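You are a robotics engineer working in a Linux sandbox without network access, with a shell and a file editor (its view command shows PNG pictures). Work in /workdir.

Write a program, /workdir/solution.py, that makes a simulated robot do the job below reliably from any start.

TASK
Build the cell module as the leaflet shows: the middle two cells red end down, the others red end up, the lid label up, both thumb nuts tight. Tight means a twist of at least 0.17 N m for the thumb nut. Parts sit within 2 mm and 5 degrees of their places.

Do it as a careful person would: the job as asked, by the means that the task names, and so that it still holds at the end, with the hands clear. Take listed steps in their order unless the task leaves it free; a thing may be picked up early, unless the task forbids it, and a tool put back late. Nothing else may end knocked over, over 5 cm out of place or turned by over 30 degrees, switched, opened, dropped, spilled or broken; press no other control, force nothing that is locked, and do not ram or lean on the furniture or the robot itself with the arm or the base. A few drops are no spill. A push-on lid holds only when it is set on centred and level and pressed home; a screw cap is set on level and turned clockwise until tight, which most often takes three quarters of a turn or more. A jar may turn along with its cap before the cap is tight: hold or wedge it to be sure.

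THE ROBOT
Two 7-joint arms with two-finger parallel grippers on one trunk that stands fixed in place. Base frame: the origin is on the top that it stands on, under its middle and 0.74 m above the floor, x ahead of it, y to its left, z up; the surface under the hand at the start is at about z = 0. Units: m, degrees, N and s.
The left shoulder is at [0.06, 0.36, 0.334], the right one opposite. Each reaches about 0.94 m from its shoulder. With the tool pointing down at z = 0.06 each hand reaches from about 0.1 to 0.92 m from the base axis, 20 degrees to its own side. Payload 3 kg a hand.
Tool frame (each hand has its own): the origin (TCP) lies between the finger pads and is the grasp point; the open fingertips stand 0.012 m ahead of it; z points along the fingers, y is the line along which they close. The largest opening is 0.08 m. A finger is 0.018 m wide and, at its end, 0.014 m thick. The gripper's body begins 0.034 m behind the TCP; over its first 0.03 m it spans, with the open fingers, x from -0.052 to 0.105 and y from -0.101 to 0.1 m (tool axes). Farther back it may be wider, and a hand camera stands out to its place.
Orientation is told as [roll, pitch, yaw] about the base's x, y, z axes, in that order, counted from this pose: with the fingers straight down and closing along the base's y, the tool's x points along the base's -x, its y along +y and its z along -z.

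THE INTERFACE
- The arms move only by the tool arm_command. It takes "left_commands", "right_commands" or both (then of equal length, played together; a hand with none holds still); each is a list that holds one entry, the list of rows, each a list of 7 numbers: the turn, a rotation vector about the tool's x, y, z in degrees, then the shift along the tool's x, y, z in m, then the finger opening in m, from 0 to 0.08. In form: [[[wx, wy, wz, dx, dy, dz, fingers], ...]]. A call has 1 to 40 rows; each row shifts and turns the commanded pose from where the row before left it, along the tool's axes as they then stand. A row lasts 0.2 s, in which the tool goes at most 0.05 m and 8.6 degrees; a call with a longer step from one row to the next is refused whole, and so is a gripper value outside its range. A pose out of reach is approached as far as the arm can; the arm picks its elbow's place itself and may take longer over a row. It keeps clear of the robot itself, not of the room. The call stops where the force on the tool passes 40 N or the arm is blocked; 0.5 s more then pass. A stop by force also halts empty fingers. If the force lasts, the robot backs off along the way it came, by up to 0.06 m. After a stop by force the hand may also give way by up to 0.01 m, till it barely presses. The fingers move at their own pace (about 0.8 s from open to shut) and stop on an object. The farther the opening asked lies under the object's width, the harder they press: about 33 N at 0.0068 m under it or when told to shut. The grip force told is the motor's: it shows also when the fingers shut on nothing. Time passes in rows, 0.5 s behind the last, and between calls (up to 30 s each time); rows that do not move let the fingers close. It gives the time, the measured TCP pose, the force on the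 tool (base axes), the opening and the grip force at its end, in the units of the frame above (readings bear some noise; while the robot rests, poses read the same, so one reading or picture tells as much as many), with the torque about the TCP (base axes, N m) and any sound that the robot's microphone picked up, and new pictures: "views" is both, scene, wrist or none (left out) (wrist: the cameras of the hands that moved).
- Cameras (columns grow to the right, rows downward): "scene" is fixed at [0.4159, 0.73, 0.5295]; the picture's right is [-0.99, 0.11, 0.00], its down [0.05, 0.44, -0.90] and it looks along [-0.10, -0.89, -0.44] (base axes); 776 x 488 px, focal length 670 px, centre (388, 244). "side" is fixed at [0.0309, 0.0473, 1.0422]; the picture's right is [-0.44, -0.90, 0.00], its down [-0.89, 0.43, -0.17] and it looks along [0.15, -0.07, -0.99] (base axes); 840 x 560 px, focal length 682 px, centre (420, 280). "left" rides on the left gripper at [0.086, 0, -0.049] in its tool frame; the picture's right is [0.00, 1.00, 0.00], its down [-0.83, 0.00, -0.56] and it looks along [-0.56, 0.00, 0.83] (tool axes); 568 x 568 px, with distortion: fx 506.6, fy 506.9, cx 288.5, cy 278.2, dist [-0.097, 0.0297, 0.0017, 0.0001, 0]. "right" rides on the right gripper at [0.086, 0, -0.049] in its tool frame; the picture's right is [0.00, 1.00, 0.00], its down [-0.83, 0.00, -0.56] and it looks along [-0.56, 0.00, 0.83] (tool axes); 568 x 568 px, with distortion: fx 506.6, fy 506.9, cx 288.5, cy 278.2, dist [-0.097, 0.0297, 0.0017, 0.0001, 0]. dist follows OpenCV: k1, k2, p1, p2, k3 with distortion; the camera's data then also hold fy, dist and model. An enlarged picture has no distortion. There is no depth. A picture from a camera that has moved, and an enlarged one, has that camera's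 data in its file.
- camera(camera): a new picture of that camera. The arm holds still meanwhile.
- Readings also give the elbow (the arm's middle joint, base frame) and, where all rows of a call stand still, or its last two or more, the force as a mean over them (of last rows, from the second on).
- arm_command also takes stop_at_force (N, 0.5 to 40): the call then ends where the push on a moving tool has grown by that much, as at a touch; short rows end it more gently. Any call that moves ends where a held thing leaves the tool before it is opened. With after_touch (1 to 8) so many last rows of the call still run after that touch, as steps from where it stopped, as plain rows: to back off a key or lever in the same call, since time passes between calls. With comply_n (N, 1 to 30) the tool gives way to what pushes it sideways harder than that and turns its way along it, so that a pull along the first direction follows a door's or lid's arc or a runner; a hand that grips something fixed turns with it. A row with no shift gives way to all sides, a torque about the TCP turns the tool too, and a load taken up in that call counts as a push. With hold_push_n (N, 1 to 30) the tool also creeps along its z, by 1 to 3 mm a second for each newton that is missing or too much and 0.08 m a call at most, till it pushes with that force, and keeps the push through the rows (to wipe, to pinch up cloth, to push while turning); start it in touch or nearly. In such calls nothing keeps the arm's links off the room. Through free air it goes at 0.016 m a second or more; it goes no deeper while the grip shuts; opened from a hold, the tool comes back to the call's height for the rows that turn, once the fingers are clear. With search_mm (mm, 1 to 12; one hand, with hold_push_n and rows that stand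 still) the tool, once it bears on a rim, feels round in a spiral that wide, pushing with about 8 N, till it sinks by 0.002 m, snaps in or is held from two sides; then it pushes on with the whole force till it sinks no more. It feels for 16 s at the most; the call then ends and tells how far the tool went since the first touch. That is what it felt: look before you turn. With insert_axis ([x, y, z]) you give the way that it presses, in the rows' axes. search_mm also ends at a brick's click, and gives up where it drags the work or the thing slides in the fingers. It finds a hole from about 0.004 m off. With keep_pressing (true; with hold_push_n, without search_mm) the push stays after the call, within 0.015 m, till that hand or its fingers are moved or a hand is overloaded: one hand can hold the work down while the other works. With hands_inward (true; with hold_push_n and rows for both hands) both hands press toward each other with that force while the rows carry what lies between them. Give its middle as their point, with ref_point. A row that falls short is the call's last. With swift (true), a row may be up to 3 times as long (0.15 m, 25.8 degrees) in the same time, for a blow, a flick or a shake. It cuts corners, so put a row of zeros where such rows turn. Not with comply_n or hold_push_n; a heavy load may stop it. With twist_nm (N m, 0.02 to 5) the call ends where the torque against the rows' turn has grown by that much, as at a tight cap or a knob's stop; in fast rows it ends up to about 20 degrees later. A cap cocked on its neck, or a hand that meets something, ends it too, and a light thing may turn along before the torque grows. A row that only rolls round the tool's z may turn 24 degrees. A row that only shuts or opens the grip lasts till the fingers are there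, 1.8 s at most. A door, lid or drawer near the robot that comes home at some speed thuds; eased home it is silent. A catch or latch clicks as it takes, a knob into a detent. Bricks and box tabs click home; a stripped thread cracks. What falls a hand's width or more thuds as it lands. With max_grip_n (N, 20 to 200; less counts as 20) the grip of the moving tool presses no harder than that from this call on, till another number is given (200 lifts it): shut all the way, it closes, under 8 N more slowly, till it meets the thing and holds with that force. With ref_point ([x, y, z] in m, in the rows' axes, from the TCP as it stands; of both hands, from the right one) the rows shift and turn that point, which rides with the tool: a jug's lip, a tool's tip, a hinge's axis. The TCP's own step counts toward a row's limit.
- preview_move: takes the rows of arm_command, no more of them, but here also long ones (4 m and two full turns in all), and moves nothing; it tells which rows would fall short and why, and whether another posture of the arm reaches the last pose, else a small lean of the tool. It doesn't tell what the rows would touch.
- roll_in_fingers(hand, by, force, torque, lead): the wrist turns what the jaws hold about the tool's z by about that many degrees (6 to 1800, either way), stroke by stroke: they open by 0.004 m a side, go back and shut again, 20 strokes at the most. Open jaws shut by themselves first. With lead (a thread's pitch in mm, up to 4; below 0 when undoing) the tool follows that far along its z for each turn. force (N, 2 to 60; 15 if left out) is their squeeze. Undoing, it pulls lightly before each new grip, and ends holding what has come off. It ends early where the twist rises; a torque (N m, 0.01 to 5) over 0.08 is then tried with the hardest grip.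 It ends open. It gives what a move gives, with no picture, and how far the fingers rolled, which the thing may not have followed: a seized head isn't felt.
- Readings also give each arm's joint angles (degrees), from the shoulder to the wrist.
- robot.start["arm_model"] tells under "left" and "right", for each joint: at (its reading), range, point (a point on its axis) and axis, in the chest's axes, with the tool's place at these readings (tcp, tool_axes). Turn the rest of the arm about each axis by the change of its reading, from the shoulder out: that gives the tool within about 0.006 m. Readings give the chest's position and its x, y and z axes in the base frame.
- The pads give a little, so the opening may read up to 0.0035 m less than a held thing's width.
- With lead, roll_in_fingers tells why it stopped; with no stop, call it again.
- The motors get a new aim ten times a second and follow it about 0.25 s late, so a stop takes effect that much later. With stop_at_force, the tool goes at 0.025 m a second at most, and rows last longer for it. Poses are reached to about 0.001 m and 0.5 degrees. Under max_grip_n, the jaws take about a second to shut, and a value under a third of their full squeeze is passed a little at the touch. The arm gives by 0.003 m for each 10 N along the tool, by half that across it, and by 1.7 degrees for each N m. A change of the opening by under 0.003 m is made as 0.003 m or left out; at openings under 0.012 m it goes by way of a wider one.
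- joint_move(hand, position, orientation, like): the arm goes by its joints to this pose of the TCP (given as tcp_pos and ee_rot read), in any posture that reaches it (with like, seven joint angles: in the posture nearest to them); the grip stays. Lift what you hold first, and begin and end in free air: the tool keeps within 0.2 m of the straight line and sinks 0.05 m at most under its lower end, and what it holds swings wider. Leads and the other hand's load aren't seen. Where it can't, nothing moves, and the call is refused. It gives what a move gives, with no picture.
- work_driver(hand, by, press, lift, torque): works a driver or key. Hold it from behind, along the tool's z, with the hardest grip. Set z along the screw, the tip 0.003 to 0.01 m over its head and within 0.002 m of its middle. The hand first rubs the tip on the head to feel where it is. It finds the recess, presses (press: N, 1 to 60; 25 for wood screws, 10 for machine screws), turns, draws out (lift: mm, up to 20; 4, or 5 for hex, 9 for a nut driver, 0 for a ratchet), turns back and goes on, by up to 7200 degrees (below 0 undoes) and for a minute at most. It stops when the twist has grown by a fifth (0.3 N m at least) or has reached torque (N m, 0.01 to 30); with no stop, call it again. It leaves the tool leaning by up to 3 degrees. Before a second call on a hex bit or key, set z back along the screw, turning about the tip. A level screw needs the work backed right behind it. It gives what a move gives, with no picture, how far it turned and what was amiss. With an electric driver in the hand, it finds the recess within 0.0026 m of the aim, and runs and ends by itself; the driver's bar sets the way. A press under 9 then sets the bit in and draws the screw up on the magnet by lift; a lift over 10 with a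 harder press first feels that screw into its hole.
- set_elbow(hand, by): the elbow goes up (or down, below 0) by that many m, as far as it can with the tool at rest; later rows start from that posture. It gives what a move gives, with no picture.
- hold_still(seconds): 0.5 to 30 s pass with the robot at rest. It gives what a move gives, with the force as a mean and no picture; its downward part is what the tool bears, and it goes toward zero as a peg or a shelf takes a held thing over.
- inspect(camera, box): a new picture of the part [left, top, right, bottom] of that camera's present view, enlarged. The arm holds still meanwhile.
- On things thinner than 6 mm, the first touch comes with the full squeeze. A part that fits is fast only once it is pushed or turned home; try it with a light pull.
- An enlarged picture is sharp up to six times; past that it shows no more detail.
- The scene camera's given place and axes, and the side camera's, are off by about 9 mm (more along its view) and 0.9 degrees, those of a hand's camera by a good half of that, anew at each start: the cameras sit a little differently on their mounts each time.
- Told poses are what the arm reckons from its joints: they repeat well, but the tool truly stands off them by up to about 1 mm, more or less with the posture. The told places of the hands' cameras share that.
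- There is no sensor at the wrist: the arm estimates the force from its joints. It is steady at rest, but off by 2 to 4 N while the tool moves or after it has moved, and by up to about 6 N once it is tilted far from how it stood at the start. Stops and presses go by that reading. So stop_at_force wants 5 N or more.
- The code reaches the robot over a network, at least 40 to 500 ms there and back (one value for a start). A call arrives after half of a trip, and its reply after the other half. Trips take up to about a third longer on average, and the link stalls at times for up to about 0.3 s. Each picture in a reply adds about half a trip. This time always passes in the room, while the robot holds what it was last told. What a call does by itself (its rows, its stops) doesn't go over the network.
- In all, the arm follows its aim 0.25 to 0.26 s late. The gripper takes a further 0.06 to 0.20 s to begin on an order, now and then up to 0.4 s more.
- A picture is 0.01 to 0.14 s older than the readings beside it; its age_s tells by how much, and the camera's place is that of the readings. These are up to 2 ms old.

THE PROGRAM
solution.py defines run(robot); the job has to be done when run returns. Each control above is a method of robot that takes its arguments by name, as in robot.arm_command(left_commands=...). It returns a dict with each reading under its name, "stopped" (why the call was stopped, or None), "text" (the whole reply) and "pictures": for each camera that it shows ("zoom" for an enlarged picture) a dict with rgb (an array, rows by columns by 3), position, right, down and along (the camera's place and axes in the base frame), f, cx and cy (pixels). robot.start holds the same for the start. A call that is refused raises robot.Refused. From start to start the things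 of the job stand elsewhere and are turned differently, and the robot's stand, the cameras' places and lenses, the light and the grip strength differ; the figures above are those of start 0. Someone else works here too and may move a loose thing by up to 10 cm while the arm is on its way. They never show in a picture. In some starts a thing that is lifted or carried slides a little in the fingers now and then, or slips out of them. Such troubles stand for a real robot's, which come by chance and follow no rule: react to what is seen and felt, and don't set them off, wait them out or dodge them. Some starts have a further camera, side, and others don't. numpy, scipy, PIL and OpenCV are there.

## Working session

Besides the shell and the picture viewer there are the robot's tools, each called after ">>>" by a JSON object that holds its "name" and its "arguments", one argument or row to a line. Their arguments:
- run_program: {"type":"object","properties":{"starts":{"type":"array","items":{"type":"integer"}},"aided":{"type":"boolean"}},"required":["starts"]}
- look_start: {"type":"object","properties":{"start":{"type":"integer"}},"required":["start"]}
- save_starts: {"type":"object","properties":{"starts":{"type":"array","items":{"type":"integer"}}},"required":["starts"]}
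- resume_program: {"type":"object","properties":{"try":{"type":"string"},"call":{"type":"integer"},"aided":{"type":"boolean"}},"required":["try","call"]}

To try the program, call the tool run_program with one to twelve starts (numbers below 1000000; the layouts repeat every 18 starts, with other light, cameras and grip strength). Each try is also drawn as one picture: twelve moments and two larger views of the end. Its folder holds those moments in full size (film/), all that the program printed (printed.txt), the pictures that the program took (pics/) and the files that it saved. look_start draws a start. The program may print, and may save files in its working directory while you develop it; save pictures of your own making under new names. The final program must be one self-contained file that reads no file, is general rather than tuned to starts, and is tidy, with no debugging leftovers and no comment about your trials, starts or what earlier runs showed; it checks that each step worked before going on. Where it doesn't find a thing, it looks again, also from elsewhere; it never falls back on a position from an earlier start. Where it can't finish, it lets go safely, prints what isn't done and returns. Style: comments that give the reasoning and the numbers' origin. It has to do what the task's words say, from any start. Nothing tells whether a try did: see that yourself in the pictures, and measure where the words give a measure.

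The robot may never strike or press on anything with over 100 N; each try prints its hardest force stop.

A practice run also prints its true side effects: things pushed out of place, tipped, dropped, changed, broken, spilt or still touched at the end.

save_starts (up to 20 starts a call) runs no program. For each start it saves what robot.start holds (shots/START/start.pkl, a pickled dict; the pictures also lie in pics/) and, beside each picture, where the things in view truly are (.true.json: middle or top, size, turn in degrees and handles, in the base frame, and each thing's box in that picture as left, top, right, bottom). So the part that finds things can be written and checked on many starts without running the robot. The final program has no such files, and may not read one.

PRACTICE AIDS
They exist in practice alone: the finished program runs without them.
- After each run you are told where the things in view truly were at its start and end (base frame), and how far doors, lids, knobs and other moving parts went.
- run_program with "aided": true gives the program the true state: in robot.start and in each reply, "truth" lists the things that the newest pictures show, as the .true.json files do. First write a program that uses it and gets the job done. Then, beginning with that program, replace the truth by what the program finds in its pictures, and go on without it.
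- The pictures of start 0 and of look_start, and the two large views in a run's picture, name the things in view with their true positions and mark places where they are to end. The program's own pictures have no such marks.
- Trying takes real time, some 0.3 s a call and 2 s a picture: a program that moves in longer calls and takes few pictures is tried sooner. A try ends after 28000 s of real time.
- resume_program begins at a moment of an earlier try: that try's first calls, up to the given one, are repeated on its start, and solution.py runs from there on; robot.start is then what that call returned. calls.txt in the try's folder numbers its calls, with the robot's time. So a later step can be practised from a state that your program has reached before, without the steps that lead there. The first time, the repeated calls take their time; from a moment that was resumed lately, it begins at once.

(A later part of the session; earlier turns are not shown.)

```bash
cd /workdir && wc -l src/*.py dev/*.py && cat dev/build.sh && cat src/p0_head.py src/p1_arm.py
```

```text
    77 src/p0_head.py
   299 src/p1_arm.py
   198 src/p2_parts.py
   223 src/p3_vision.py
   193 src/p4_scene.py
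   100 src/p5_rig.py
   229 src/p6_plan.py
   276 src/p7_job.py
    30 dev/base.py
    38 dev/base2.py
    13 dev/camvar.py
    99 dev/fit0.py
    24 dev/kin0.py
    46 dev/lib.py
    75 dev/meas.py
    19 dev/rect.py
     3 dev/show.py
    12 dev/t_cal.py
    34 dev/t_col.py
    21 dev/t_dbg.py
    16 dev/t_det.py
    22 dev/t_ik.py
     5 dev/t_lab.py
    26 dev/t_nut.py
    12 dev/t_plot.py
    49 dev/t_reach.py
     9 dev/t_room.py
    17 dev/t_slab.py
    17 dev/t_zoom.py
    58 dev/x_probe.py
    47 dev/x_survey.py
  2287 total
#!/bin/bash
cd /workdir; cat src/p*.py "$@" > solution.py; python3 -m py_compile solution.py && wc -l solution.py
"""Builds the cell module: six cells, the contact plate, the lid and two thumb nuts.

The hand cameras find the parts by colour and fit edge models of them; each camera's mount is
calibrated on the way. A sphere model of the arms picks grasps and paths that keep off the room.
Lengths are in m and angles in radians, unless a name or a comment says otherwise.
"""
import copy
import itertools
from dataclasses import dataclass, field, replace
from functools import cached_property

import cv2
import numpy as np
from scipy.ndimage import distance_transform_edt, map_coordinates
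from scipy.spatial.distance import cdist
from scipy.spatial.transform import Rotation

HANDS = ("left", "right")
UP = np.array([0.0, 0.0, 1.0])
DEG = np.pi / 180


# ---------------------------------------------------------------- poses (4 x 4 matrices)

def turn(axis, angle):
    """Rotation matrices about the x, y or z axis (0, 1, 2), for one angle or an array of them."""
    angle = np.asarray(angle, float)
    out = np.zeros(angle.shape + (3, 3))
    i, j = (axis + 1) % 3, (axis + 2) % 3
    out[..., axis, axis] = 1
    out[..., i, i] = out[..., j, j] = np.cos(angle)
    out[..., j, i] = np.sin(angle)
    out[..., i, j] = -np.sin(angle)
    return out


def pose(place=(0, 0, 0), axes=np.eye(3)):
    place, axes = np.asarray(place, float), np.asarray(axes, float)
    out = np.zeros(np.broadcast_shapes(place.shape[:-1], axes.shape[:-2]) + (4, 4))
    out[..., :3, :3], out[..., :3, 3], out[..., 3, 3] = axes, place, 1
    return out


def nudge(six):
    """The pose of a shift (first three numbers) and a rotation vector (last three)."""
    return pose(six[:3], Rotation.from_rotvec(six[3:]).as_matrix())


def apply(frame, points):
    return points @ np.swapaxes(frame[..., :3, :3], -1, -2) + frame[..., None, :3, 3]


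def raised(frame, by):
    return pose(UP * by) @ frame


def unit(v):
    return v / np.maximum(np.linalg.norm(v, axis=-1, keepdims=True), 1e-12)


def apart(a, b):
    """Distance and angle between two poses."""
    return (np.linalg.norm(a[:3, 3] - b[:3, 3]),
            Rotation.from_matrix(a[:3, :3].T @ b[:3, :3]).magnitude())


def heading(frame):
    return np.arctan2(frame[1, 0], frame[0, 0])


inv = np.linalg.inv
FINGERS_DOWN = np.diag([-1.0, 1.0, -1.0])


def tool_pose(place, yaw, lean=0.0):
    """Fingers down, closing level. A lean above 0 lifts the camera's side of the hand."""
    return pose(place, turn(2, yaw) @ turn(1, lean) @ FINGERS_DOWN)


# ---------------------------------------------------------------- the arms' kinematics and shape

# Modified Denavit-Hartenberg rows (a, d, alpha) that reproduce robot.start["arm_model"].
LINKS = [(0, 0.333, 0), (0, 0, -90), (0, 0.316, 90), (0.0825, 0, 90), (-0.0825, 0.384, -90),
         (0, 0, 90), (0.088, 0, 90)]
LINK_STEPS = [pose((a, 0, 0), turn(0, alpha * DEG)) @ pose((0, 0, d)) for a, d, alpha in LINKS]
TOOL_STEP = pose((0, 0, 0.207), turn(2, 135 * DEG))
# The readings count some joints the other way round and two of them from another zero.
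JOINT_SIGNS = {"left": np.array([-1, 1, -1, -1, -1, -1, -1]), "right": np.array([1, 1, 1, -1, 1, -1, 1])}
JOINT_ZEROS = np.array([0, 0, 0, 0, 0, 180, 45])


def beads(a, b, radius, count):
    """A row of spheres (x, y, z, radius) from a to b."""
    return [(*p, radius) for p in np.linspace(a, b, count)]


# Spheres round each link in its own frame, from the shoulder to the tool (which the seventh link
# rides with). The hand's follow the task's figures and the pictures of it.
LINK_SPHERES = [np.array(s, float) for s in (
    [(0, 0, -0.19, 0.062), (0, 0, -0.13, 0.062), (0, -0.04, -0.07, 0.06), (0, -0.07, 0, 0.06)],
    [(0, 0, 0.07, 0.06), (0, 0, 0, 0.06), (0, -0.07, 0.035, 0.06), (0, -0.13, 0, 0.06), (0, -0.18, 0, 0.06)],
    [(0, 0, -0.09, 0.06), (0.035, 0.03, -0.045, 0.06), (0.0825, 0.055, 0, 0.06)],
    [(0, 0, 0, 0.06), (0, 0, 0.055, 0.06), (-0.045, 0.04, 0.03, 0.06), (-0.0825, 0.1, 0, 0.06)],
    [(0, 0, -0.22, 0.06), (0, 0.035, -0.18, 0.055), (0, 0.07, -0.13, 0.043), (0, 0.085, -0.07, 0.043),
     (0, 0.08, 0, 0.055), (0, 0.03, 0, 0.052)],
    [(0, 0, 0.005, 0.052), (0.045, 0.005, 0, 0.052), (0.088, 0.04, 0, 0.048), (0.088, -0.015, 0, 0.05)])]
HAND_SPHERES = np.array(
    [(0, 0, -0.135, 0.05), (-0.012, -0.07, -0.122, 0.028), (0.012, -0.07, -0.122, 0.028)]
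    + beads((0, -0.084, -0.054), (0, 0.084, -0.054), 0.022, 9)
    + beads((0, -0.08, -0.08), (0, 0.08, -0.08), 0.027, 7)
    + beads((0, -0.075, -0.1), (0, 0.075, -0.1), 0.03, 5)
    + beads((-0.036, -0.025, -0.058), (-0.036, 0.025, -0.058), 0.02, 3)
    + beads((0.035, 0, -0.083), (0.07, 0, -0.064), 0.011, 3) + [(0.086, 0, -0.053, 0.022)])


def finger_spheres(opening):
    """Fingers 18 mm wide and 14 mm thick whose tips stand 12 mm ahead of the TCP."""
    out = []
    for side in (-1, 1):
        y = side * (opening / 2 + 0.007)
        for x in (-0.003, 0.003):
            out += beads((x, y, 0.005), (x, y, -0.006), 0.007, 2)
        out += beads((0, y + side * 0.006, -0.016), (0, y + side * 0.009, -0.03), 0.011, 2)
    return np.array(out)


class Arm:
    """Joint angles are kept in the links' own counting, in radians, one posture to a row."""

    def __init__(self, hand, start):
        model = start["arm_model"][hand]
        self.signs = JOINT_SIGNS[hand]
        self.shoulder = np.add(start["chest position"], model["point"][0])
        self.foot = self.shoulder - UP * LINKS[0][1]
        # The left arm is the right one's mirror image; these axes are the links' sideways ones.
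        self.mirror = np.ones((7, 3))
        if hand == "left":
            self.mirror[np.arange(7), [1, 2, 1, 2, 1, 2, 1]] = -1
        self.low, self.high = np.sort(self.joints(np.transpose(model["range"])), axis=0)

    def joints(self, reading):
        return (self.signs * np.asarray(reading) + JOINT_ZEROS) * DEG

    def reading(self, q):
        return (q / DEG - JOINT_ZEROS) * self.signs

    def frames(self, q):
        """The poses of the first six links and of the tool."""
        out, frame = [], pose(self.foot)
        for step, angle in zip(LINK_STEPS, np.moveaxis(q, -1, 0)):
            frame = frame @ step @ pose(axes=turn(2, angle))
            out.append(frame)
        return out[:6] + [frame @ TOOL_STEP]

    def spheres(self, q, at_tool):
        """Centres for each posture, radii, and the link that each sphere belongs to."""
        shapes = [shape * (*mirror, 1) for shape, mirror in zip(LINK_SPHERES + [HAND_SPHERES], self.mirror)]
        shapes[6] = np.vstack([shapes[6], at_tool])
        centres = [apply(frame, shape[:, :3]) for frame, shape in zip(self.frames(q), shapes)]
        return (np.concatenate(centres, -2), np.concatenate([shape[:, 3] for shape in shapes]),
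                np.repeat(np.arange(7), [len(shape) for shape in shapes]))

    def solve(self, tools, last):
        """All postures for tool poses and angles of the last joint: shape (..., 4, 7), NaN if none.

        With the last joint given, the wrist's centre is known. Its distance from the shoulder sets
        the elbow, the shoulder's direction sets joints 5 and 6, and what is left are Euler angles.
        """
        sixth = tools @ inv(TOOL_STEP) @ pose(axes=turn(2, -last)) @ inv(LINK_STEPS[6])
        axes = sixth[..., :3, :3]
        seen = np.einsum("...ji,...j->...i", axes, self.shoulder - sixth[..., :3, 3])
        side, upper, fore = LINKS[3][0], LINKS[2][1], LINKS[4][1]
        a, b = np.hypot(side, upper), np.hypot(side, fore)
        out = []
        with np.errstate(invalid="ignore"):
            inner = np.arccos((a * a + b * b - (seen ** 2).sum(-1)) / (2 * a * b))
            q4 = inner + np.arctan2(upper, side) + np.arctan2(fore, side) - 2 * np.pi
            across = side - side * np.cos(q4) - upper * np.sin(q4)
            along = side * np.sin(q4) - upper * np.cos(q4) - fore
            bend = np.arcsin(seen[..., 2] / across)
        for q5 in (bend, np.pi - bend):
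            q6 = np.arctan2(along, across * np.cos(q5)) - np.arctan2(seen[..., 1], seen[..., 0])
            third = axes
            for i, angle in ((5, q6), (4, q5), (3, q4)):
                third = third @ turn(2, -angle) @ LINK_STEPS[i][:3, :3].T
            for sign in (1, -1):
                out.append(np.stack([np.arctan2(sign * third[..., 1, 2], sign * third[..., 0, 2]),
                                     sign * np.arccos(np.clip(third[..., 2, 2], -1, 1)),
                                     np.arctan2(sign * third[..., 2, 1], -sign * third[..., 2, 0]),
                                     q4, q5, q6, last + 0 * q4], -1))
        middle = (self.low + self.high) / 2
        return (np.stack(out, -2) - middle + np.pi) % (2 * np.pi) - np.pi + middle

    def slack(self, q):
        """The angle to the nearest joint limit."""
        return np.nan_to_num(np.minimum(q - self.low, self.high - q).min(-1), nan=-1)

    def follow(self, q, tool):
        """The postures that the least joint motion leads to from q, for a tool pose close by."""
        for _ in range(3):
            frames = np.stack(self.frames(q), 1)
            axes, now = frames[..., :3, 2], frames[:, -1]
            levers = now[:, None, :3, 3] - frames[..., :3, 3]
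            slopes = np.concatenate([np.cross(axes, levers), axes], -1)
            twist = Rotation.from_matrix(tool[:3, :3] @ np.swapaxes(now[:, :3, :3], 1, 2)).as_rotvec()
            miss = np.hstack([tool[:3, 3] - now[:, :3, 3], twist])
            normal = np.swapaxes(slopes, 1, 2) @ slopes + 1e-5 * np.eye(6)
            q = q + (slopes @ np.linalg.solve(normal, miss[..., None]))[..., 0]
        return q


# ---------------------------------------------------------------- the room, and ways through it

@dataclass
class Solid:
    """A box with rounded-on padding; with no size along some axes it is a rod or a ball."""
    frame: np.ndarray
    half: np.ndarray
    pad: float = 0.0

    def __post_init__(self):
        self.into = inv(self.frame)

    def distance(self, points):
        out = np.abs(points @ self.into[:3, :3].T + self.into[:3, 3]) - self.half
        return np.sqrt((np.maximum(out, 0) ** 2).sum(-1)) - self.pad


def box(low, high, pad=0.0, frame=np.eye(4)):
    return Solid(frame @ pose(np.add(low, high) / 2), np.subtract(high, low) / 2, pad)


def table(height=0.0):
    return box((-3, -3, -1), (3, 3, height))


def least_gap(solids, centres, radii):
    flat = centres.reshape(-1, 3)
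    nearest = np.full(len(flat), 1.0)
    for solid in solids:
        nearest = np.minimum(nearest, solid.distance(flat))
    return (nearest.reshape(centres.shape[:-1]) - radii).min(-1)


# The trunk, measured in the pictures: its round foot, the bracket on it, the mast and the head.
TRUNK = [box((-0.02, -0.02, 0), (0.02, 0.02, 0.03), 0.025),
         box((-0.095, -0.03, 0.06), (0.075, 0.03, 0.095)),
         box((0, 0, 0), (0, 0, 0.8), 0.02, pose((0, 0, 0.09), turn(1, -12.3 * DEG))),
         box((-0.22, -0.09, 0.84), (-0.07, 0.09, 1.0))]
CLUTTER = 0.115      # all loose things lie lower: the posts, the tallest, reach 0.1025
# Kept free round the links and round the hand's body. Toward the robot itself less will do, since
# the arm's own control keeps clear of that; this is about where it halts.
ARM_PAD, HAND_PAD, SELF_PAD = 0.02, 0.003, 0.008
JOINT_SLACK = 3 * DEG
DICE = np.random.default_rng(0)


class Planner:
    """Finds postures and joint paths for one arm while the other one stands still."""

    def __init__(self, arm, other, other_q, furniture):
        self.arm, self.furniture = arm, furniture
        self.other = other.spheres(other_q, finger_spheres(0.08))[:2]
        self.body = TRUNK + [box((-0.125, -0.04, 0), (0.03, 0.04, 0.085), 0.045, pose(a.foot)) for a in (arm, other)]

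    def room_gap(self, centres, radii, pads, solids):
        to_other = (cdist(centres.reshape(-1, 3), self.other[0]) - self.other[1]).min(1).reshape(centres.shape[:-1])
        to_robot = np.minimum((to_other - radii).min(-1), least_gap(self.body, centres, radii))
        return np.minimum(to_robot - SELF_PAD, least_gap(self.furniture + solids, centres, radii + pads))

    def hand_gap(self, tools, at_tool, solids):
        """Room left round the hand alone, which needs no posture to be known."""
        shape = np.vstack([HAND_SPHERES * (*self.arm.mirror[6], 1), at_tool])
        pads = HAND_PAD * (np.arange(len(shape)) < len(HAND_SPHERES))
        return self.room_gap(apply(tools, shape[:, :3]), shape[:, 3], pads, solids)

    def gap(self, q, at_tool, solids):
        """Room left round the links and the hand, for each posture; below 0 means too close."""
        centres, radii, link = self.arm.spheres(q, at_tool)
        pads = np.where(link < 6, ARM_PAD, HAND_PAD)
        pads[len(pads) - len(at_tool):] = 0
        moving = link >= 2
        # Links that are three joints apart can meet, and so can the hand and the forearm's thick end.
        thick = np.isin(np.arange(len(link)), np.flatnonzero(link == 4)[:3])
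        i, j = np.nonzero((link[:, None] - link >= 3) | (link == 6)[:, None] & thick)
        to_self = np.linalg.norm(centres[:, i] - centres[:, j], axis=-1) - radii[i] - radii[j] - SELF_PAD
        return np.minimum(to_self.min(1), self.room_gap(centres[:, moving], radii[moving], pads[moving], solids))

    def posture(self, tools, at_tool, solids, near):
        """Cost and posture at the first pose from which the tool can go on through the others.

        The first pose is where a journey ends, so it has to clear all clutter. None if there is none.
        """
        arm = self.arm
        q = arm.solve(tools[0], np.arange(arm.low[6], arm.high[6], 3 * DEG)).reshape(-1, 7)
        q = q[arm.slack(q) > JOINT_SLACK]
        if not len(q):
            return None
        chain = [q]
        for tool in tools[1:]:
            chain.append(arm.follow(chain[-1], tool))
        chain = np.stack(chain, 1)
        slack = arm.slack(chain).min(1)
        # The arm is at ease with the elbow over the line from shoulder to wrist, far from its limits.
        # A wrist that is turned over takes long, wide ways to get to.
        cost = (0.5 * np.abs(q[:, 2]) + 0.5 * np.abs(q[:, 4]) + 2 * (np.abs(q[:, 4]) > 120 * DEG)
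                + 0.15 * np.abs(q - near).sum(1)
                + np.maximum(0, 1 - slack / (25 * DEG)) * 1.5 + np.abs(np.diff(chain, axis=1)).max((1, 2), initial=0))
        reached = np.abs(arm.frames(chain[:, -1])[-1] - tools[-1]).max((1, 2)) < 1e-3
        order = [i for i in np.argsort(cost) if slack[i] > JOINT_SLACK and reached[i]]
        for batch in (order[:6], order[6::2]):
            if batch:
                gap = self.gap(chain[batch].reshape(-1, 7), at_tool, solids).reshape(len(batch), -1).min(1)
                aloft = self.gap(q[batch], at_tool, [table(CLUTTER)])
                total = np.where(np.minimum(gap, aloft) >= 0, cost[batch], np.inf)
                if np.isfinite(total.min()):
                    return total.min(), q[batch[total.argmin()]]
        return None

    def route(self, start, goal, at_tool):
        """Postures from start to goal that are joined by free straight joint moves, or None.

        Wide berths are tried first. Near its ends a path may be as tight as the ends are.
        """
        for berth in (0.025, 0.01, 0.0):
            solids = [table(CLUTTER - berth)]
            ends = np.array([start, goal])
            at_ends = self.gap(ends, at_tool, solids)

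            def free_part(a, b):
                steps = np.linspace(a, b, int(np.abs(b - a).max() / (3 * DEG)) + 2)
                eased = (at_ends + 0.04 * np.abs(steps[:, None] - ends).max(2)).min(1)
                blocked = np.flatnonzero(self.gap(steps, at_tool, solids) < np.minimum(berth, eased) - 0.004)
                return (b, True) if not len(blocked) else (steps[max(0, blocked[0] - 3)], False)

            for path in self.arches(start, goal):
                if all(free_part(a, b)[1] for a, b in zip(path, path[1:])):
                    return path
            path = self.explore(start, goal, free_part)
            if path:
                return path
        return None

    def arches(self, start, goal):
        """The plain ways: straight on, or over a raised midpoint."""
        yield [start, goal]
        middle = (start + goal)[None] / 2
        for _ in range(4):
            middle = self.arm.follow(middle, raised(self.arm.frames(middle[0])[-1], 0.04))
            if self.arm.slack(middle[0]) > JOINT_SLACK:
                yield [start, middle[0], goal]

    def explore(self, start, goal, free_part):
        """Two random trees grow toward each other; corners that can be cut are dropped afterwards."""

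        def grow(tree, toward):
            branch = min(tree, key=lambda b: np.abs(b[-1] - toward).sum())
            end, arrived = free_part(branch[-1], toward)
            tree.append(branch + [end])
            return tree[-1], arrived

        trees, found = ([[start]], [[goal]]), []
        for i in range(250):
            sample = np.clip(start + DICE.random() * (goal - start) + DICE.normal(0, 0.2 + i / 200, 7),
                             self.arm.low + JOINT_SLACK, self.arm.high - JOINT_SLACK)
            one = grow(trees[i % 2], sample)[0]
            two, arrived = grow(trees[1 - i % 2], one[-1])
            if arrived:
                found = one + two[-2::-1] if i % 2 == 0 else two + one[-2::-1]
                break
        path = found[:1]
        while len(found) > 1:
            ahead = next(k for k in range(len(found) - 1, 0, -1) if k == 1 or free_part(found[0], found[k])[1])
            found = found[ahead:]
            path.append(found[0])
        return path
```

```bash
cd /workdir && cat src/p2_parts.py src/p3_vision.py
```

```text
# ---------------------------------------------------------------- the parts' shapes

WOOD, GREEN, RED, ORANGE, BRASS, GREY, ANY = range(7)      # grey takes in black, white and steel
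MM = 0.001
FLIP = turn(0, np.pi)


class Kind:
    """A part's shape in its own frame. The builders take mm, as measured in calibrated close-ups.

    width: what the fingers close on.
    bodies: boxes and upright cylinders, as centre, half sizes, whether round, and colour.
    edges: points on its edges, as place, tangent, outward way, and how squarely that must face the eye.
    rods: upright cylinders whose outlines make further edges, as x, y, radius, low and high.
    """

    def __init__(self, name, colour=ANY, width=0.0, is_round=False):
        self.name, self.colour, self.width, self.is_round = name, colour, width * MM, is_round
        self.bodies, self.edges, self.rods = np.zeros((0, 8)), np.zeros((0, 11)), []

    def add(self, bodies):
        self.bodies = np.vstack([self.bodies, bodies])
        centres, halves = self.bodies[:, :3], self.bodies[:, 3:6]
        self.corners = np.array(list(itertools.product(*zip((centres - halves).min(0), (centres + halves).max(0)))))
        self.radius = np.linalg.norm(self.corners, axis=1).max()

    def body(self, x, y, length, width, low, high, colour, is_round=False):
        sizes = np.array([x, y, (low + high) / 2, length / 2, width / 2, (high - low) / 2]) * MM
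        self.add([[*sizes, is_round, colour]])

    def barrel(self, x, y, radius, low, high, colour):
        self.body(x, y, 2 * radius, 2 * radius, low, high, colour, True)

    def line(self, a, b):
        a, b = np.array([a, b], float) * MM
        count = int(np.linalg.norm(b - a) / 0.005) + 2
        points = np.linspace(a, b, 2 * count + 1)[1::2]
        self.edges = np.vstack([self.edges, np.c_[points, np.tile([*unit(b - a), 0, 0, 0, -1, 1], (count, 1))]])

    def rectangle(self, x, length, width, *heights):
        corners = np.array([(1, 1), (-1, 1), (-1, -1), (1, -1)]) * (length / 2, width / 2) + (x, 0)
        for a, b in zip(corners, np.roll(corners, 1, 0)):
            for z in heights:
                self.line((*a, z), (*b, z))
            if np.ptp(heights) > 20:
                self.line((*a, min(heights)), (*a, max(heights)))

    def ring(self, x, y, radius, z, facing=(-1, 1)):
        count = 12 if radius < 6 else 24
        axes = turn(2, np.arange(count) * 2 * np.pi / count)
        points = ((x, y, z) + radius * axes[..., 0]) * MM
        self.edges = np.vstack([self.edges, np.c_[points, axes[..., 1], axes[..., 0], np.tile(facing, (count, 1))]])

    def rod(self, x, y, radius, low, high):
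        self.rods.append(np.array([x, y, radius, low, high]) * MM)

    def carrying(self, other, seat):
        """This shape with another one on it. Only its own edges count, since the other has some play."""
        both = copy.copy(self)
        both.add(np.c_[apply(seat, other.bodies[:, :3]), other.bodies[:, 3:]])
        return both


POST_X = (-49, 49)
POCKETS = [(x, y) for x in (0, -25, 25) for y in (-12.5, 12.5)]      # the middle two come first
HOLES = [(x, y) for x in (-50, 0, 50) for y in (-25, 25)]            # of the block that cells come in


def make_case():
    kind = Kind("case", GREY, 10.8)      # it is carried by the sleeve of a post
    kind.body(0, 0, 116, 54, 0, 43.5, GREY)
    kind.rectangle(0, 116, 54, 0, 43.5)
    for x, y in POCKETS:
        # Of a pocket's bevelled mouth, the outer edge shows on the near side and the inner on the far.
        kind.ring(x, y, 11.55, 43.5, (0.3, 1))
        kind.ring(x, y, 10.7, 42.5, (-1, -0.2))
    for x in POST_X:
        kind.barrel(x, 0, 5.4, 43.5, 73.5, GREY)
        kind.barrel(x, 0, 3, 73.5, 102.5, GREY)
        kind.rod(x, 0, 5.4, 46, 72)
        kind.rod(x, 0, 3, 79, 100)
        kind.ring(x, 0, 2, 102.5)
    return kind


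def make_slab(name, colour, height, marks):
    kind = Kind(name, colour, 54)
    kind.body(0, 0, 116, 54, 0, height, colour)
    kind.rectangle(0, 116, 54, 0, height)
    for x in POST_X:
        kind.ring(x, 0, 3.5, height)
    for x, length, width in marks:
        kind.body(x, 0, length, width, height - 1, height + 0.1, GREY)
        kind.rectangle(x, length, width, height)
    return kind


def make_cell():
    """Its origin is its middle and z points to the red end."""
    kind = Kind("cell", GREEN, 21, True)
    kind.barrel(0, 0, 10.5, -33.8, 27, GREEN)
    kind.barrel(0, 0, 10.5, 27, 33.8, RED)
    kind.barrel(0, 0, 4, 33, 35, ANY)
    kind.barrel(0, 0, 8.5, -35, -33, GREY)
    kind.rod(0, 0, 10.5, -31, 31)
    kind.ring(0, 0, 4, 35)
    kind.ring(0, 0, 8.5, -35)
    kind.ring(0, 0, 10.5, 27, (0.2, 1))
    for z in (-33.5, 33.5):
        kind.ring(0, 0, 10.5, z, (-1, 0))
    return kind


def make_nut():
    kind = Kind("nut", BRASS, 24.4, True)
    kind.barrel(0, 0, 12.2, 2.7, 13, BRASS)
    kind.barrel(0, 0, 3.8, 0, 13.1, ANY)
    kind.ring(0, 0, 3.8, 13)
    kind.ring(0, 0, 12.2, 12.3)
    kind.ring(0, 0, 11.7, 2.9, (0.2, 1))
    return kind


def make_block():
    kind = Kind("block", WOOD)
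    kind.body(0, 0, 150, 96, 0, 24, WOOD)
    kind.rectangle(0, 150, 96, 0, 24)
    for x, y in HOLES:
        kind.ring(x, y, 12.5, 24)
    return kind


def make_fingers(opening):
    kind = Kind("fingers")
    for side in (-1, 1):
        kind.body(0, side * (opening / MM / 2 + 15), 20, 30, -34, 12.5, ANY)
    return kind


CASE, CELL, NUT, BLOCK = make_case(), make_cell(), make_nut(), make_block()
PLATE = make_slab("plate", ORANGE, 8, [(x, 16, 44) for x in (-25, 0, 25)])
LID = make_slab("lid", GREY, 12, [(0, 66, 40)])


@dataclass(eq=False)
class Thing:
    kind: Kind
    frame: np.ndarray
    error: float = 1.0       # how far off its place may be
    trust: float = 0.0       # grows with each picture that bears it out

    @property
    def place(self):
        return self.frame[:3, 3]

    def at(self, frame):
        return Thing(self.kind, frame)

    def distance(self, points):
        """From points to its surface, less a margin for how well its place is known."""
        out = np.linalg.norm(points - self.place, axis=1) - self.kind.radius
        near, bodies = out < 0.09, self.kind.bodies[:, None]
        own = np.abs((points[near] - self.place) @ self.frame[:3, :3] - bodies[..., :3])
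        own[..., :2] = np.where(bodies[..., 6:7] > 0, np.hypot(own[..., :1], own[..., 1:2]) * (1, 0), own[..., :2])
        out[near] = np.linalg.norm(np.maximum(own - bodies[..., 3:6], 0), axis=2).min(0)
        return out - min(self.error, 0.008) / 2

    def cast(self, eye, rays, grow=0.0):
        """How far each ray goes till it meets this thing (inf if it never does), and the colour there."""
        bodies, axes = self.kind.bodies, self.frame[:3, :3]
        start = (eye - self.place) @ axes - bodies[:, None, :3]
        ways, half = rays @ axes + 1e-9, bodies[:, None, 3:6] + grow
        a, b = (-half - start) / ways, (half - start) / ways
        near, far = np.minimum(a, b).max(-1), np.maximum(a, b).min(-1)
        level = (ways[:, :2] ** 2).sum(-1)
        middle = -(start[..., :2] * ways[:, :2]).sum(-1) / level
        span = np.sqrt(np.maximum(0, middle ** 2 - ((start[..., :2] ** 2).sum(-1) - half[..., 0] ** 2) / level))
        span = np.where(bodies[:, 6:7] > 0, span, np.inf)
        near, far = np.maximum(near, middle - span), np.minimum(far, middle + span)
        near[(near >= far) | (far < 0)] = np.inf
        return near.min(0), bodies[near.argmin(0), 7].astype(int)

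    def outline(self, eye):
        """Points on the edges that face the eye, and their tangents, in the thing's own frame."""
        eye, edges = (eye - self.place) @ self.frame[:3, :3], self.kind.edges
        facing = (unit(eye - edges[:, :3]) * edges[:, 6:9]).sum(1)
        out = [edges[(facing >= edges[:, 9]) & (facing <= edges[:, 10]), :6]]
        for x, y, radius, low, high in self.kind.rods:
            way = eye[:2] - (x, y)
            if np.hypot(*way) > 2.5 * radius:
                for side in (-1, 1):
                    angle = np.arctan2(way[1], way[0]) + side * np.arccos(radius / np.hypot(*way))
                    foot = (x + radius * np.cos(angle), y + radius * np.sin(angle))
                    out.append([(*foot, z, *UP) for z in np.arange(low, high + 1e-6, 0.003)])
        out = np.vstack(out)
        return out[:, :3], out[:, 3:]


# ---------------------------------------------------------------- pictures

# Where a hand's camera should sit in the tool frame; the true mount is fitted as a correction to it.
MOUNT = pose((0.086, 0, -0.0488), Rotation.from_euler("xyz", [-34.2, 0, 90], degrees=True).as_matrix())
MOUNT_SPREAD = np.array([0.005] * 3 + [0.7 * DEG] * 3)


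class Lens:
    """What is learnt about one hand's camera: its mount and the colour that it gives the table."""

    def __init__(self, picture):
        self.fix, self.wood = np.zeros(6), None
        self.matrix = np.array([[picture["f"], 0, picture["cx"]], [0, picture["fy"], picture["cy"]], [0, 0, 1]])
        self.dist = np.array(picture["dist"], float)
        self.size = np.array(picture["rgb"].shape[1::-1])

    def balance(self, views):
        """Takes the table's colour from views that show mostly table: the commonest warm tone."""
        tones = np.log(np.vstack([view.smooth[::6, ::6].reshape(-1, 3) for view in views]) + 4)
        tones = tones[(tones[:, 0] - tones[:, 2] > 0.25) & (tones[:, 1] > 4)]
        for _ in range(3):
            self.wood = np.median(tones, 0)
            tones = tones[np.ptp(tones - self.wood, axis=1) < 0.12]


class View:
    def __init__(self, picture, tool, opening, lens):
        self.lens, self.rgb = lens, picture["rgb"]
        # The picture's axes are told more finely than the tool's.
        axes = Rotation.from_matrix(np.stack([picture[k] for k in ("right", "down", "along")], 1)).as_matrix()
        self.tool = pose(tool[:3, 3], axes @ MOUNT[:3, :3].T)
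        self.fingers = Thing(make_fingers(opening), self.tool)
        self.smooth = cv2.GaussianBlur(self.rgb.astype(np.float32), (0, 0), 0.8)
        self.aim()

    @cached_property
    def colours(self):
        """Each pixel's colour class. Hues are log ratios against the table's, so light and cast drop out.

        The borders run midway between the clouds that the parts' pixels make in that plane, where
        plain grey lies at (-0.18, 0.28) and the table, lit or in shadow, at (0, 0).
        """
        tones = np.log(self.smooth + 4) - self.lens.wood
        red, blue, light = tones[..., 0] - tones[..., 1], tones[..., 2] - tones[..., 1], tones[..., :2].mean(2)
        aside, cool = red + 0.65 * blue, blue - red
        rules = {ANY: self.smooth[..., :2].min(2) > 245,      # glare on metal
                 RED: aside > 0.35,
                 GREEN: (aside < -0.22) & (red < -0.28),
                 ORANGE: (red > 0.18 - 0.18 * blue) & (blue < -0.1),
                 BRASS: (blue < -0.3 - 1.5 * red) & (blue < -0.1),
                 GREY: (cool > 0.16) | (cool > -0.15) & (light < -1.25)}
        # In the darkest places the hue is mere grain.
        return np.where(light < -2.1, GREY, np.select(list(rules.values()), list(rules), WOOD)).astype(np.uint8)

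    def aim(self):
        self.camera = self.tool @ MOUNT @ nudge(self.lens.fix)
        self.eye = self.camera[:3, 3]

    def project(self, points, camera=None):
        camera = self.camera if camera is None else camera
        seen = (points - camera[:3, 3]) @ camera[:3, :3]
        x, y = np.moveaxis(np.clip(seen[..., :2] / np.maximum(seen[..., 2:], 1e-3), -1, 1), -1, 0)
        k1, k2, p1, p2, k3 = self.lens.dist
        r = x * x + y * y
        gain = 1 + r * (k1 + r * (k2 + r * k3))
        bent = np.stack([x * gain + 2 * p1 * x * y + p2 * (r + 2 * x * x),
                         y * gain + p1 * (r + 2 * y * y) + 2 * p2 * x * y], -1)
        return bent * np.diag(self.lens.matrix)[:2] + self.lens.matrix[:2, 2]

    def shows(self, pixels, border=0):
        return ((pixels >= border) & (pixels <= self.lens.size - 1 - border)).all(-1)

    def rays(self, pixels):
        flat = cv2.undistortPoints(np.reshape(pixels, (-1, 1, 2)).astype(float), self.lens.matrix, self.lens.dist)
        return unit(np.c_[flat[:, 0], np.ones(len(flat))]) @ self.camera[:3, :3].T

    def scale(self, point):
        """Pixels to the metre at a point."""
        return self.lens.matrix[0, 0] / max(0.02, (point - self.eye) @ self.camera[:3, 2])

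    def ground(self, pixels, height):
        """Where the rays through these pixels come down to a height."""
        rays = self.rays(pixels)
        return self.eye + rays * ((height - self.eye[2]) / np.minimum(rays[..., 2:], -0.05))

    def depth(self, rays, things, grow=0.0):
        """How far each ray goes till it meets a finger or one of the things."""
        out = np.full(len(rays), np.inf)
        for thing in [self.fingers, *things]:
            way, reach = thing.place - self.eye, thing.kind.radius + grow
            near = way @ way - (rays @ way) ** 2 < reach ** 2
            if near.any():
                out[near] = np.minimum(out[near], thing.cast(self.eye, rays[near], grow)[0])
        return out

    def find_edges(self, thing, others, reach):
        """Looks within reach pixels across each visible edge of a thing for the sharpest change of colour.

        Gives the edge points in the thing's frame, their normals in the picture, the pixels found,
        and how many points were looked for.
        """
        own, tangents = thing.outline(self.eye)
        points = apply(thing.frame, own)
        pixels, ways = self.project(points), points - self.eye
        along = unit(self.project(apply(thing.frame, own + 1e-4 * tangents)) - pixels)
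        # A bevel's inner edge lies up to 2.5 mm deep in its body, which has no bevels.
        front = np.minimum(thing.cast(self.eye, unit(ways))[0] + 0.0025, self.depth(unit(ways), others, 0.001) + 0.001)
        keep = self.shows(pixels, reach + 3) & (front > np.linalg.norm(ways, axis=1))
        own, pixels, along = own[keep], pixels[keep], along[keep]
        normals = along[:, ::-1] * (1, -1)
        # Two edges that run side by side within 3 pixels blur into one.
        gaps = pixels[:, None] - pixels
        twins = ((np.abs(along @ along.T) > 0.95) & (np.abs((gaps * normals).sum(-1)) < 3)
                 & (np.abs((gaps * along).sum(-1)) < 8) & (np.abs(own[:, None, 2] - own[:, 2]) > 0.004)
                 & (np.abs(tangents[keep, 2]) < 0.5)).any(1)
        own, pixels, along, normals = own[~twins], pixels[~twins], along[~twins], normals[~twins]
        if not len(own):
            return own, normals, pixels, 0
        steps = np.arange(-reach - 1, reach + 1.01, 0.5)
        profile = 0
        for aside in (-1.5, 0, 1.5):
            at = ((pixels + aside * along)[:, None] + steps[:, None] * normals[:, None]).astype(np.float32)
            profile = profile + cv2.remap(self.smooth, at[..., 0], at[..., 1], cv2.INTER_LINEAR) / 3
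        # The grain grows with the root of the brightness, so slopes are measured against that.
        slope = np.linalg.norm(profile[:, 2:] - profile[:, :-2], axis=2) / np.sqrt(profile[:, 1:-1].mean(2) + 10)
        best = (slope[:, 1:-1] * np.exp(-0.5 * (steps[2:-2] / reach) ** 2)).argmax(1)
        a, b, c = (slope[np.arange(len(best)), best + k] for k in range(3))
        found = (b >= a) & (b >= c) & (b > 0.5)
        offset = steps[best + 2] + 0.25 * (a - c) / np.minimum(a - 2 * b + c, -1e-6)
        return own[found], normals[found], (pixels + offset[:, None] * normals)[found], len(own)

    def match(self, thing, others, reach=0.0):
        """Slides a thing level by up to reach, to where the colours in and round its outline agree best."""
        corners = self.project(apply(thing.frame, thing.kind.corners))
        step = max(1, int(np.sqrt(np.ptp(corners, axis=0).prod()) / 26))
        low, high = corners.min(0).astype(int) - 2 * step, corners.max(0).astype(int) + 3 * step
        grid = np.stack(np.meshgrid(*map(np.arange, low, high, (step, step))), -1)
        pixels = grid.reshape(-1, 2)
        rays = self.rays(pixels)
        depth, colour = thing.cast(self.eye, rays)
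        inside = np.isfinite(depth)
        around = cv2.dilate(inside.reshape(grid.shape[:2]).astype(np.uint8), np.ones((5, 5))).ravel() > 0
        if is_upright_cell(thing):      # its foot may be hidden in the block
            inside &= self.eye[2] + np.where(inside, depth, 0) * rays[:, 2] > 0.026
        alike = [other for other in others if other.kind.colour == thing.kind.colour]
        free = (self.shows(pixels) & np.isinf(self.depth(rays, alike, 0.002))
                & ~(self.depth(rays, [other for other in others if other not in alike]) < depth))
        seen, around = inside & free, around & np.isinf(depth) & self.shows(pixels)
        around &= np.isinf(self.depth(rays, [other for other in others if other.kind is not BLOCK], 0.002))
        if seen.sum() < 15:
            return Match(thing, 0, 0, 0)
        span = np.unique(np.round(np.linspace(-1, 1, 15) * reach * self.scale(thing.place)).astype(int))
        shifts = np.stack(np.meshgrid(span, span), -1).reshape(-1, 1, 2)

        def colours_at(chosen):
            u, v = np.clip(pixels[chosen] + shifts, 0, self.lens.size - 1).T
            return self.colours[v, u]

        # Small patches, such as a cell's end, count for more than their area.
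        patches = [seen & (colour == c) for c in range(ANY)]
        shares = [np.isin(colours_at(patch), (c, ANY) if c in (BRASS, GREY) else c).sum(0) / max(1, patch.sum())
                  for c, patch in enumerate(patches)]
        agree = np.average(shares, 0, [np.sqrt(patch.sum()) + 1e-9 for patch in patches])
        outside = colours_at(around)
        score = agree * (1 - (outside == thing.kind.colour).sum(0) / max(20, around.sum()))
        best = (score - 1e-4 * np.abs(shifts).sum((1, 2))).argmax()
        middle = apply(thing.frame, thing.kind.corners).mean(0)
        before, after = self.ground(self.project(middle) + np.array([(0, 0), shifts[best, 0]]), middle[2])
        return Match(thing.at(pose(after - before) @ thing.frame), score[best], seen.sum() / inside.sum(),
                     (outside[:, best] == WOOD).sum() / max(1, around.sum()))


@dataclass
class Match:
    thing: Thing
    score: float             # how well the colours agree, 0 to 1
    seen: float              # the share of the thing that is in sight
    on_table: float          # the share of its surroundings that looks like table
    support: float = 0.0     # the share of its edges that were found


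def is_upright_cell(thing):
    return thing.kind is CELL and abs(thing.frame[2, 2]) > 0.9


def refine(views, thing, others, spread, reaches=(5, 3, 2), about=None, sightings=None):
    """Fits a thing's pose to its edges. Gives the thing so placed and the share of its edges that fit.

    spread tells how far it is likely to be off, as shifts along the axes of the frame about, and turns
    round them. Given where it seems to be in each view (sightings), the camera's mount is fitted too.
    """
    lens, calibrate = views[0].lens, sightings is not None
    spread = np.r_[spread, MOUNT_SPREAD if calibrate else []]
    x = np.r_[np.zeros(6), lens.fix if calibrate else []]
    about = pose(thing.place) if about is None else about

    def placed(x):
        return about @ nudge(x[:6]) @ inv(about) @ thing.frame

    def misses(x):
        frame, mount = placed(x), MOUNT @ nudge(x[6:] if calibrate else lens.fix)
        return np.concatenate([((view.project(apply(frame, own), view.tool @ mount) - pixels) * normals).sum(1)
                               for view, (own, normals, pixels, _) in zip(views, edges)])

    for reach in reaches:
        guesses, sightings = sightings or [thing.at(placed(x))] * len(views), None
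        edges = [view.find_edges(guess, others, reach) for view, guess in zip(views, guesses)]
        miss = misses(x)
        slopes = np.stack([(misses(x + step) - miss) / 1e-6 for step in 1e-6 * np.eye(len(x))], 1)
        change = np.zeros(len(x))
        for scale in (np.inf, reach / 2, reach / 3, reach / 4, reach / 4):
            weights = 1 / (1 + ((miss + slopes @ change) / scale) ** 2)
            normal = slopes.T * weights @ slopes + np.diag(spread ** -2.0)
            change = -np.linalg.solve(normal, slopes.T @ (weights * miss) + x / spread ** 2)
        x = x + change
        if calibrate:
            lens.fix = x[6:]
            for view in views:
                view.aim()
    support = (np.abs(misses(x)) < 1).sum() / max(10, sum(count for *_, count in edges))
    return thing.at(placed(x)), support
```

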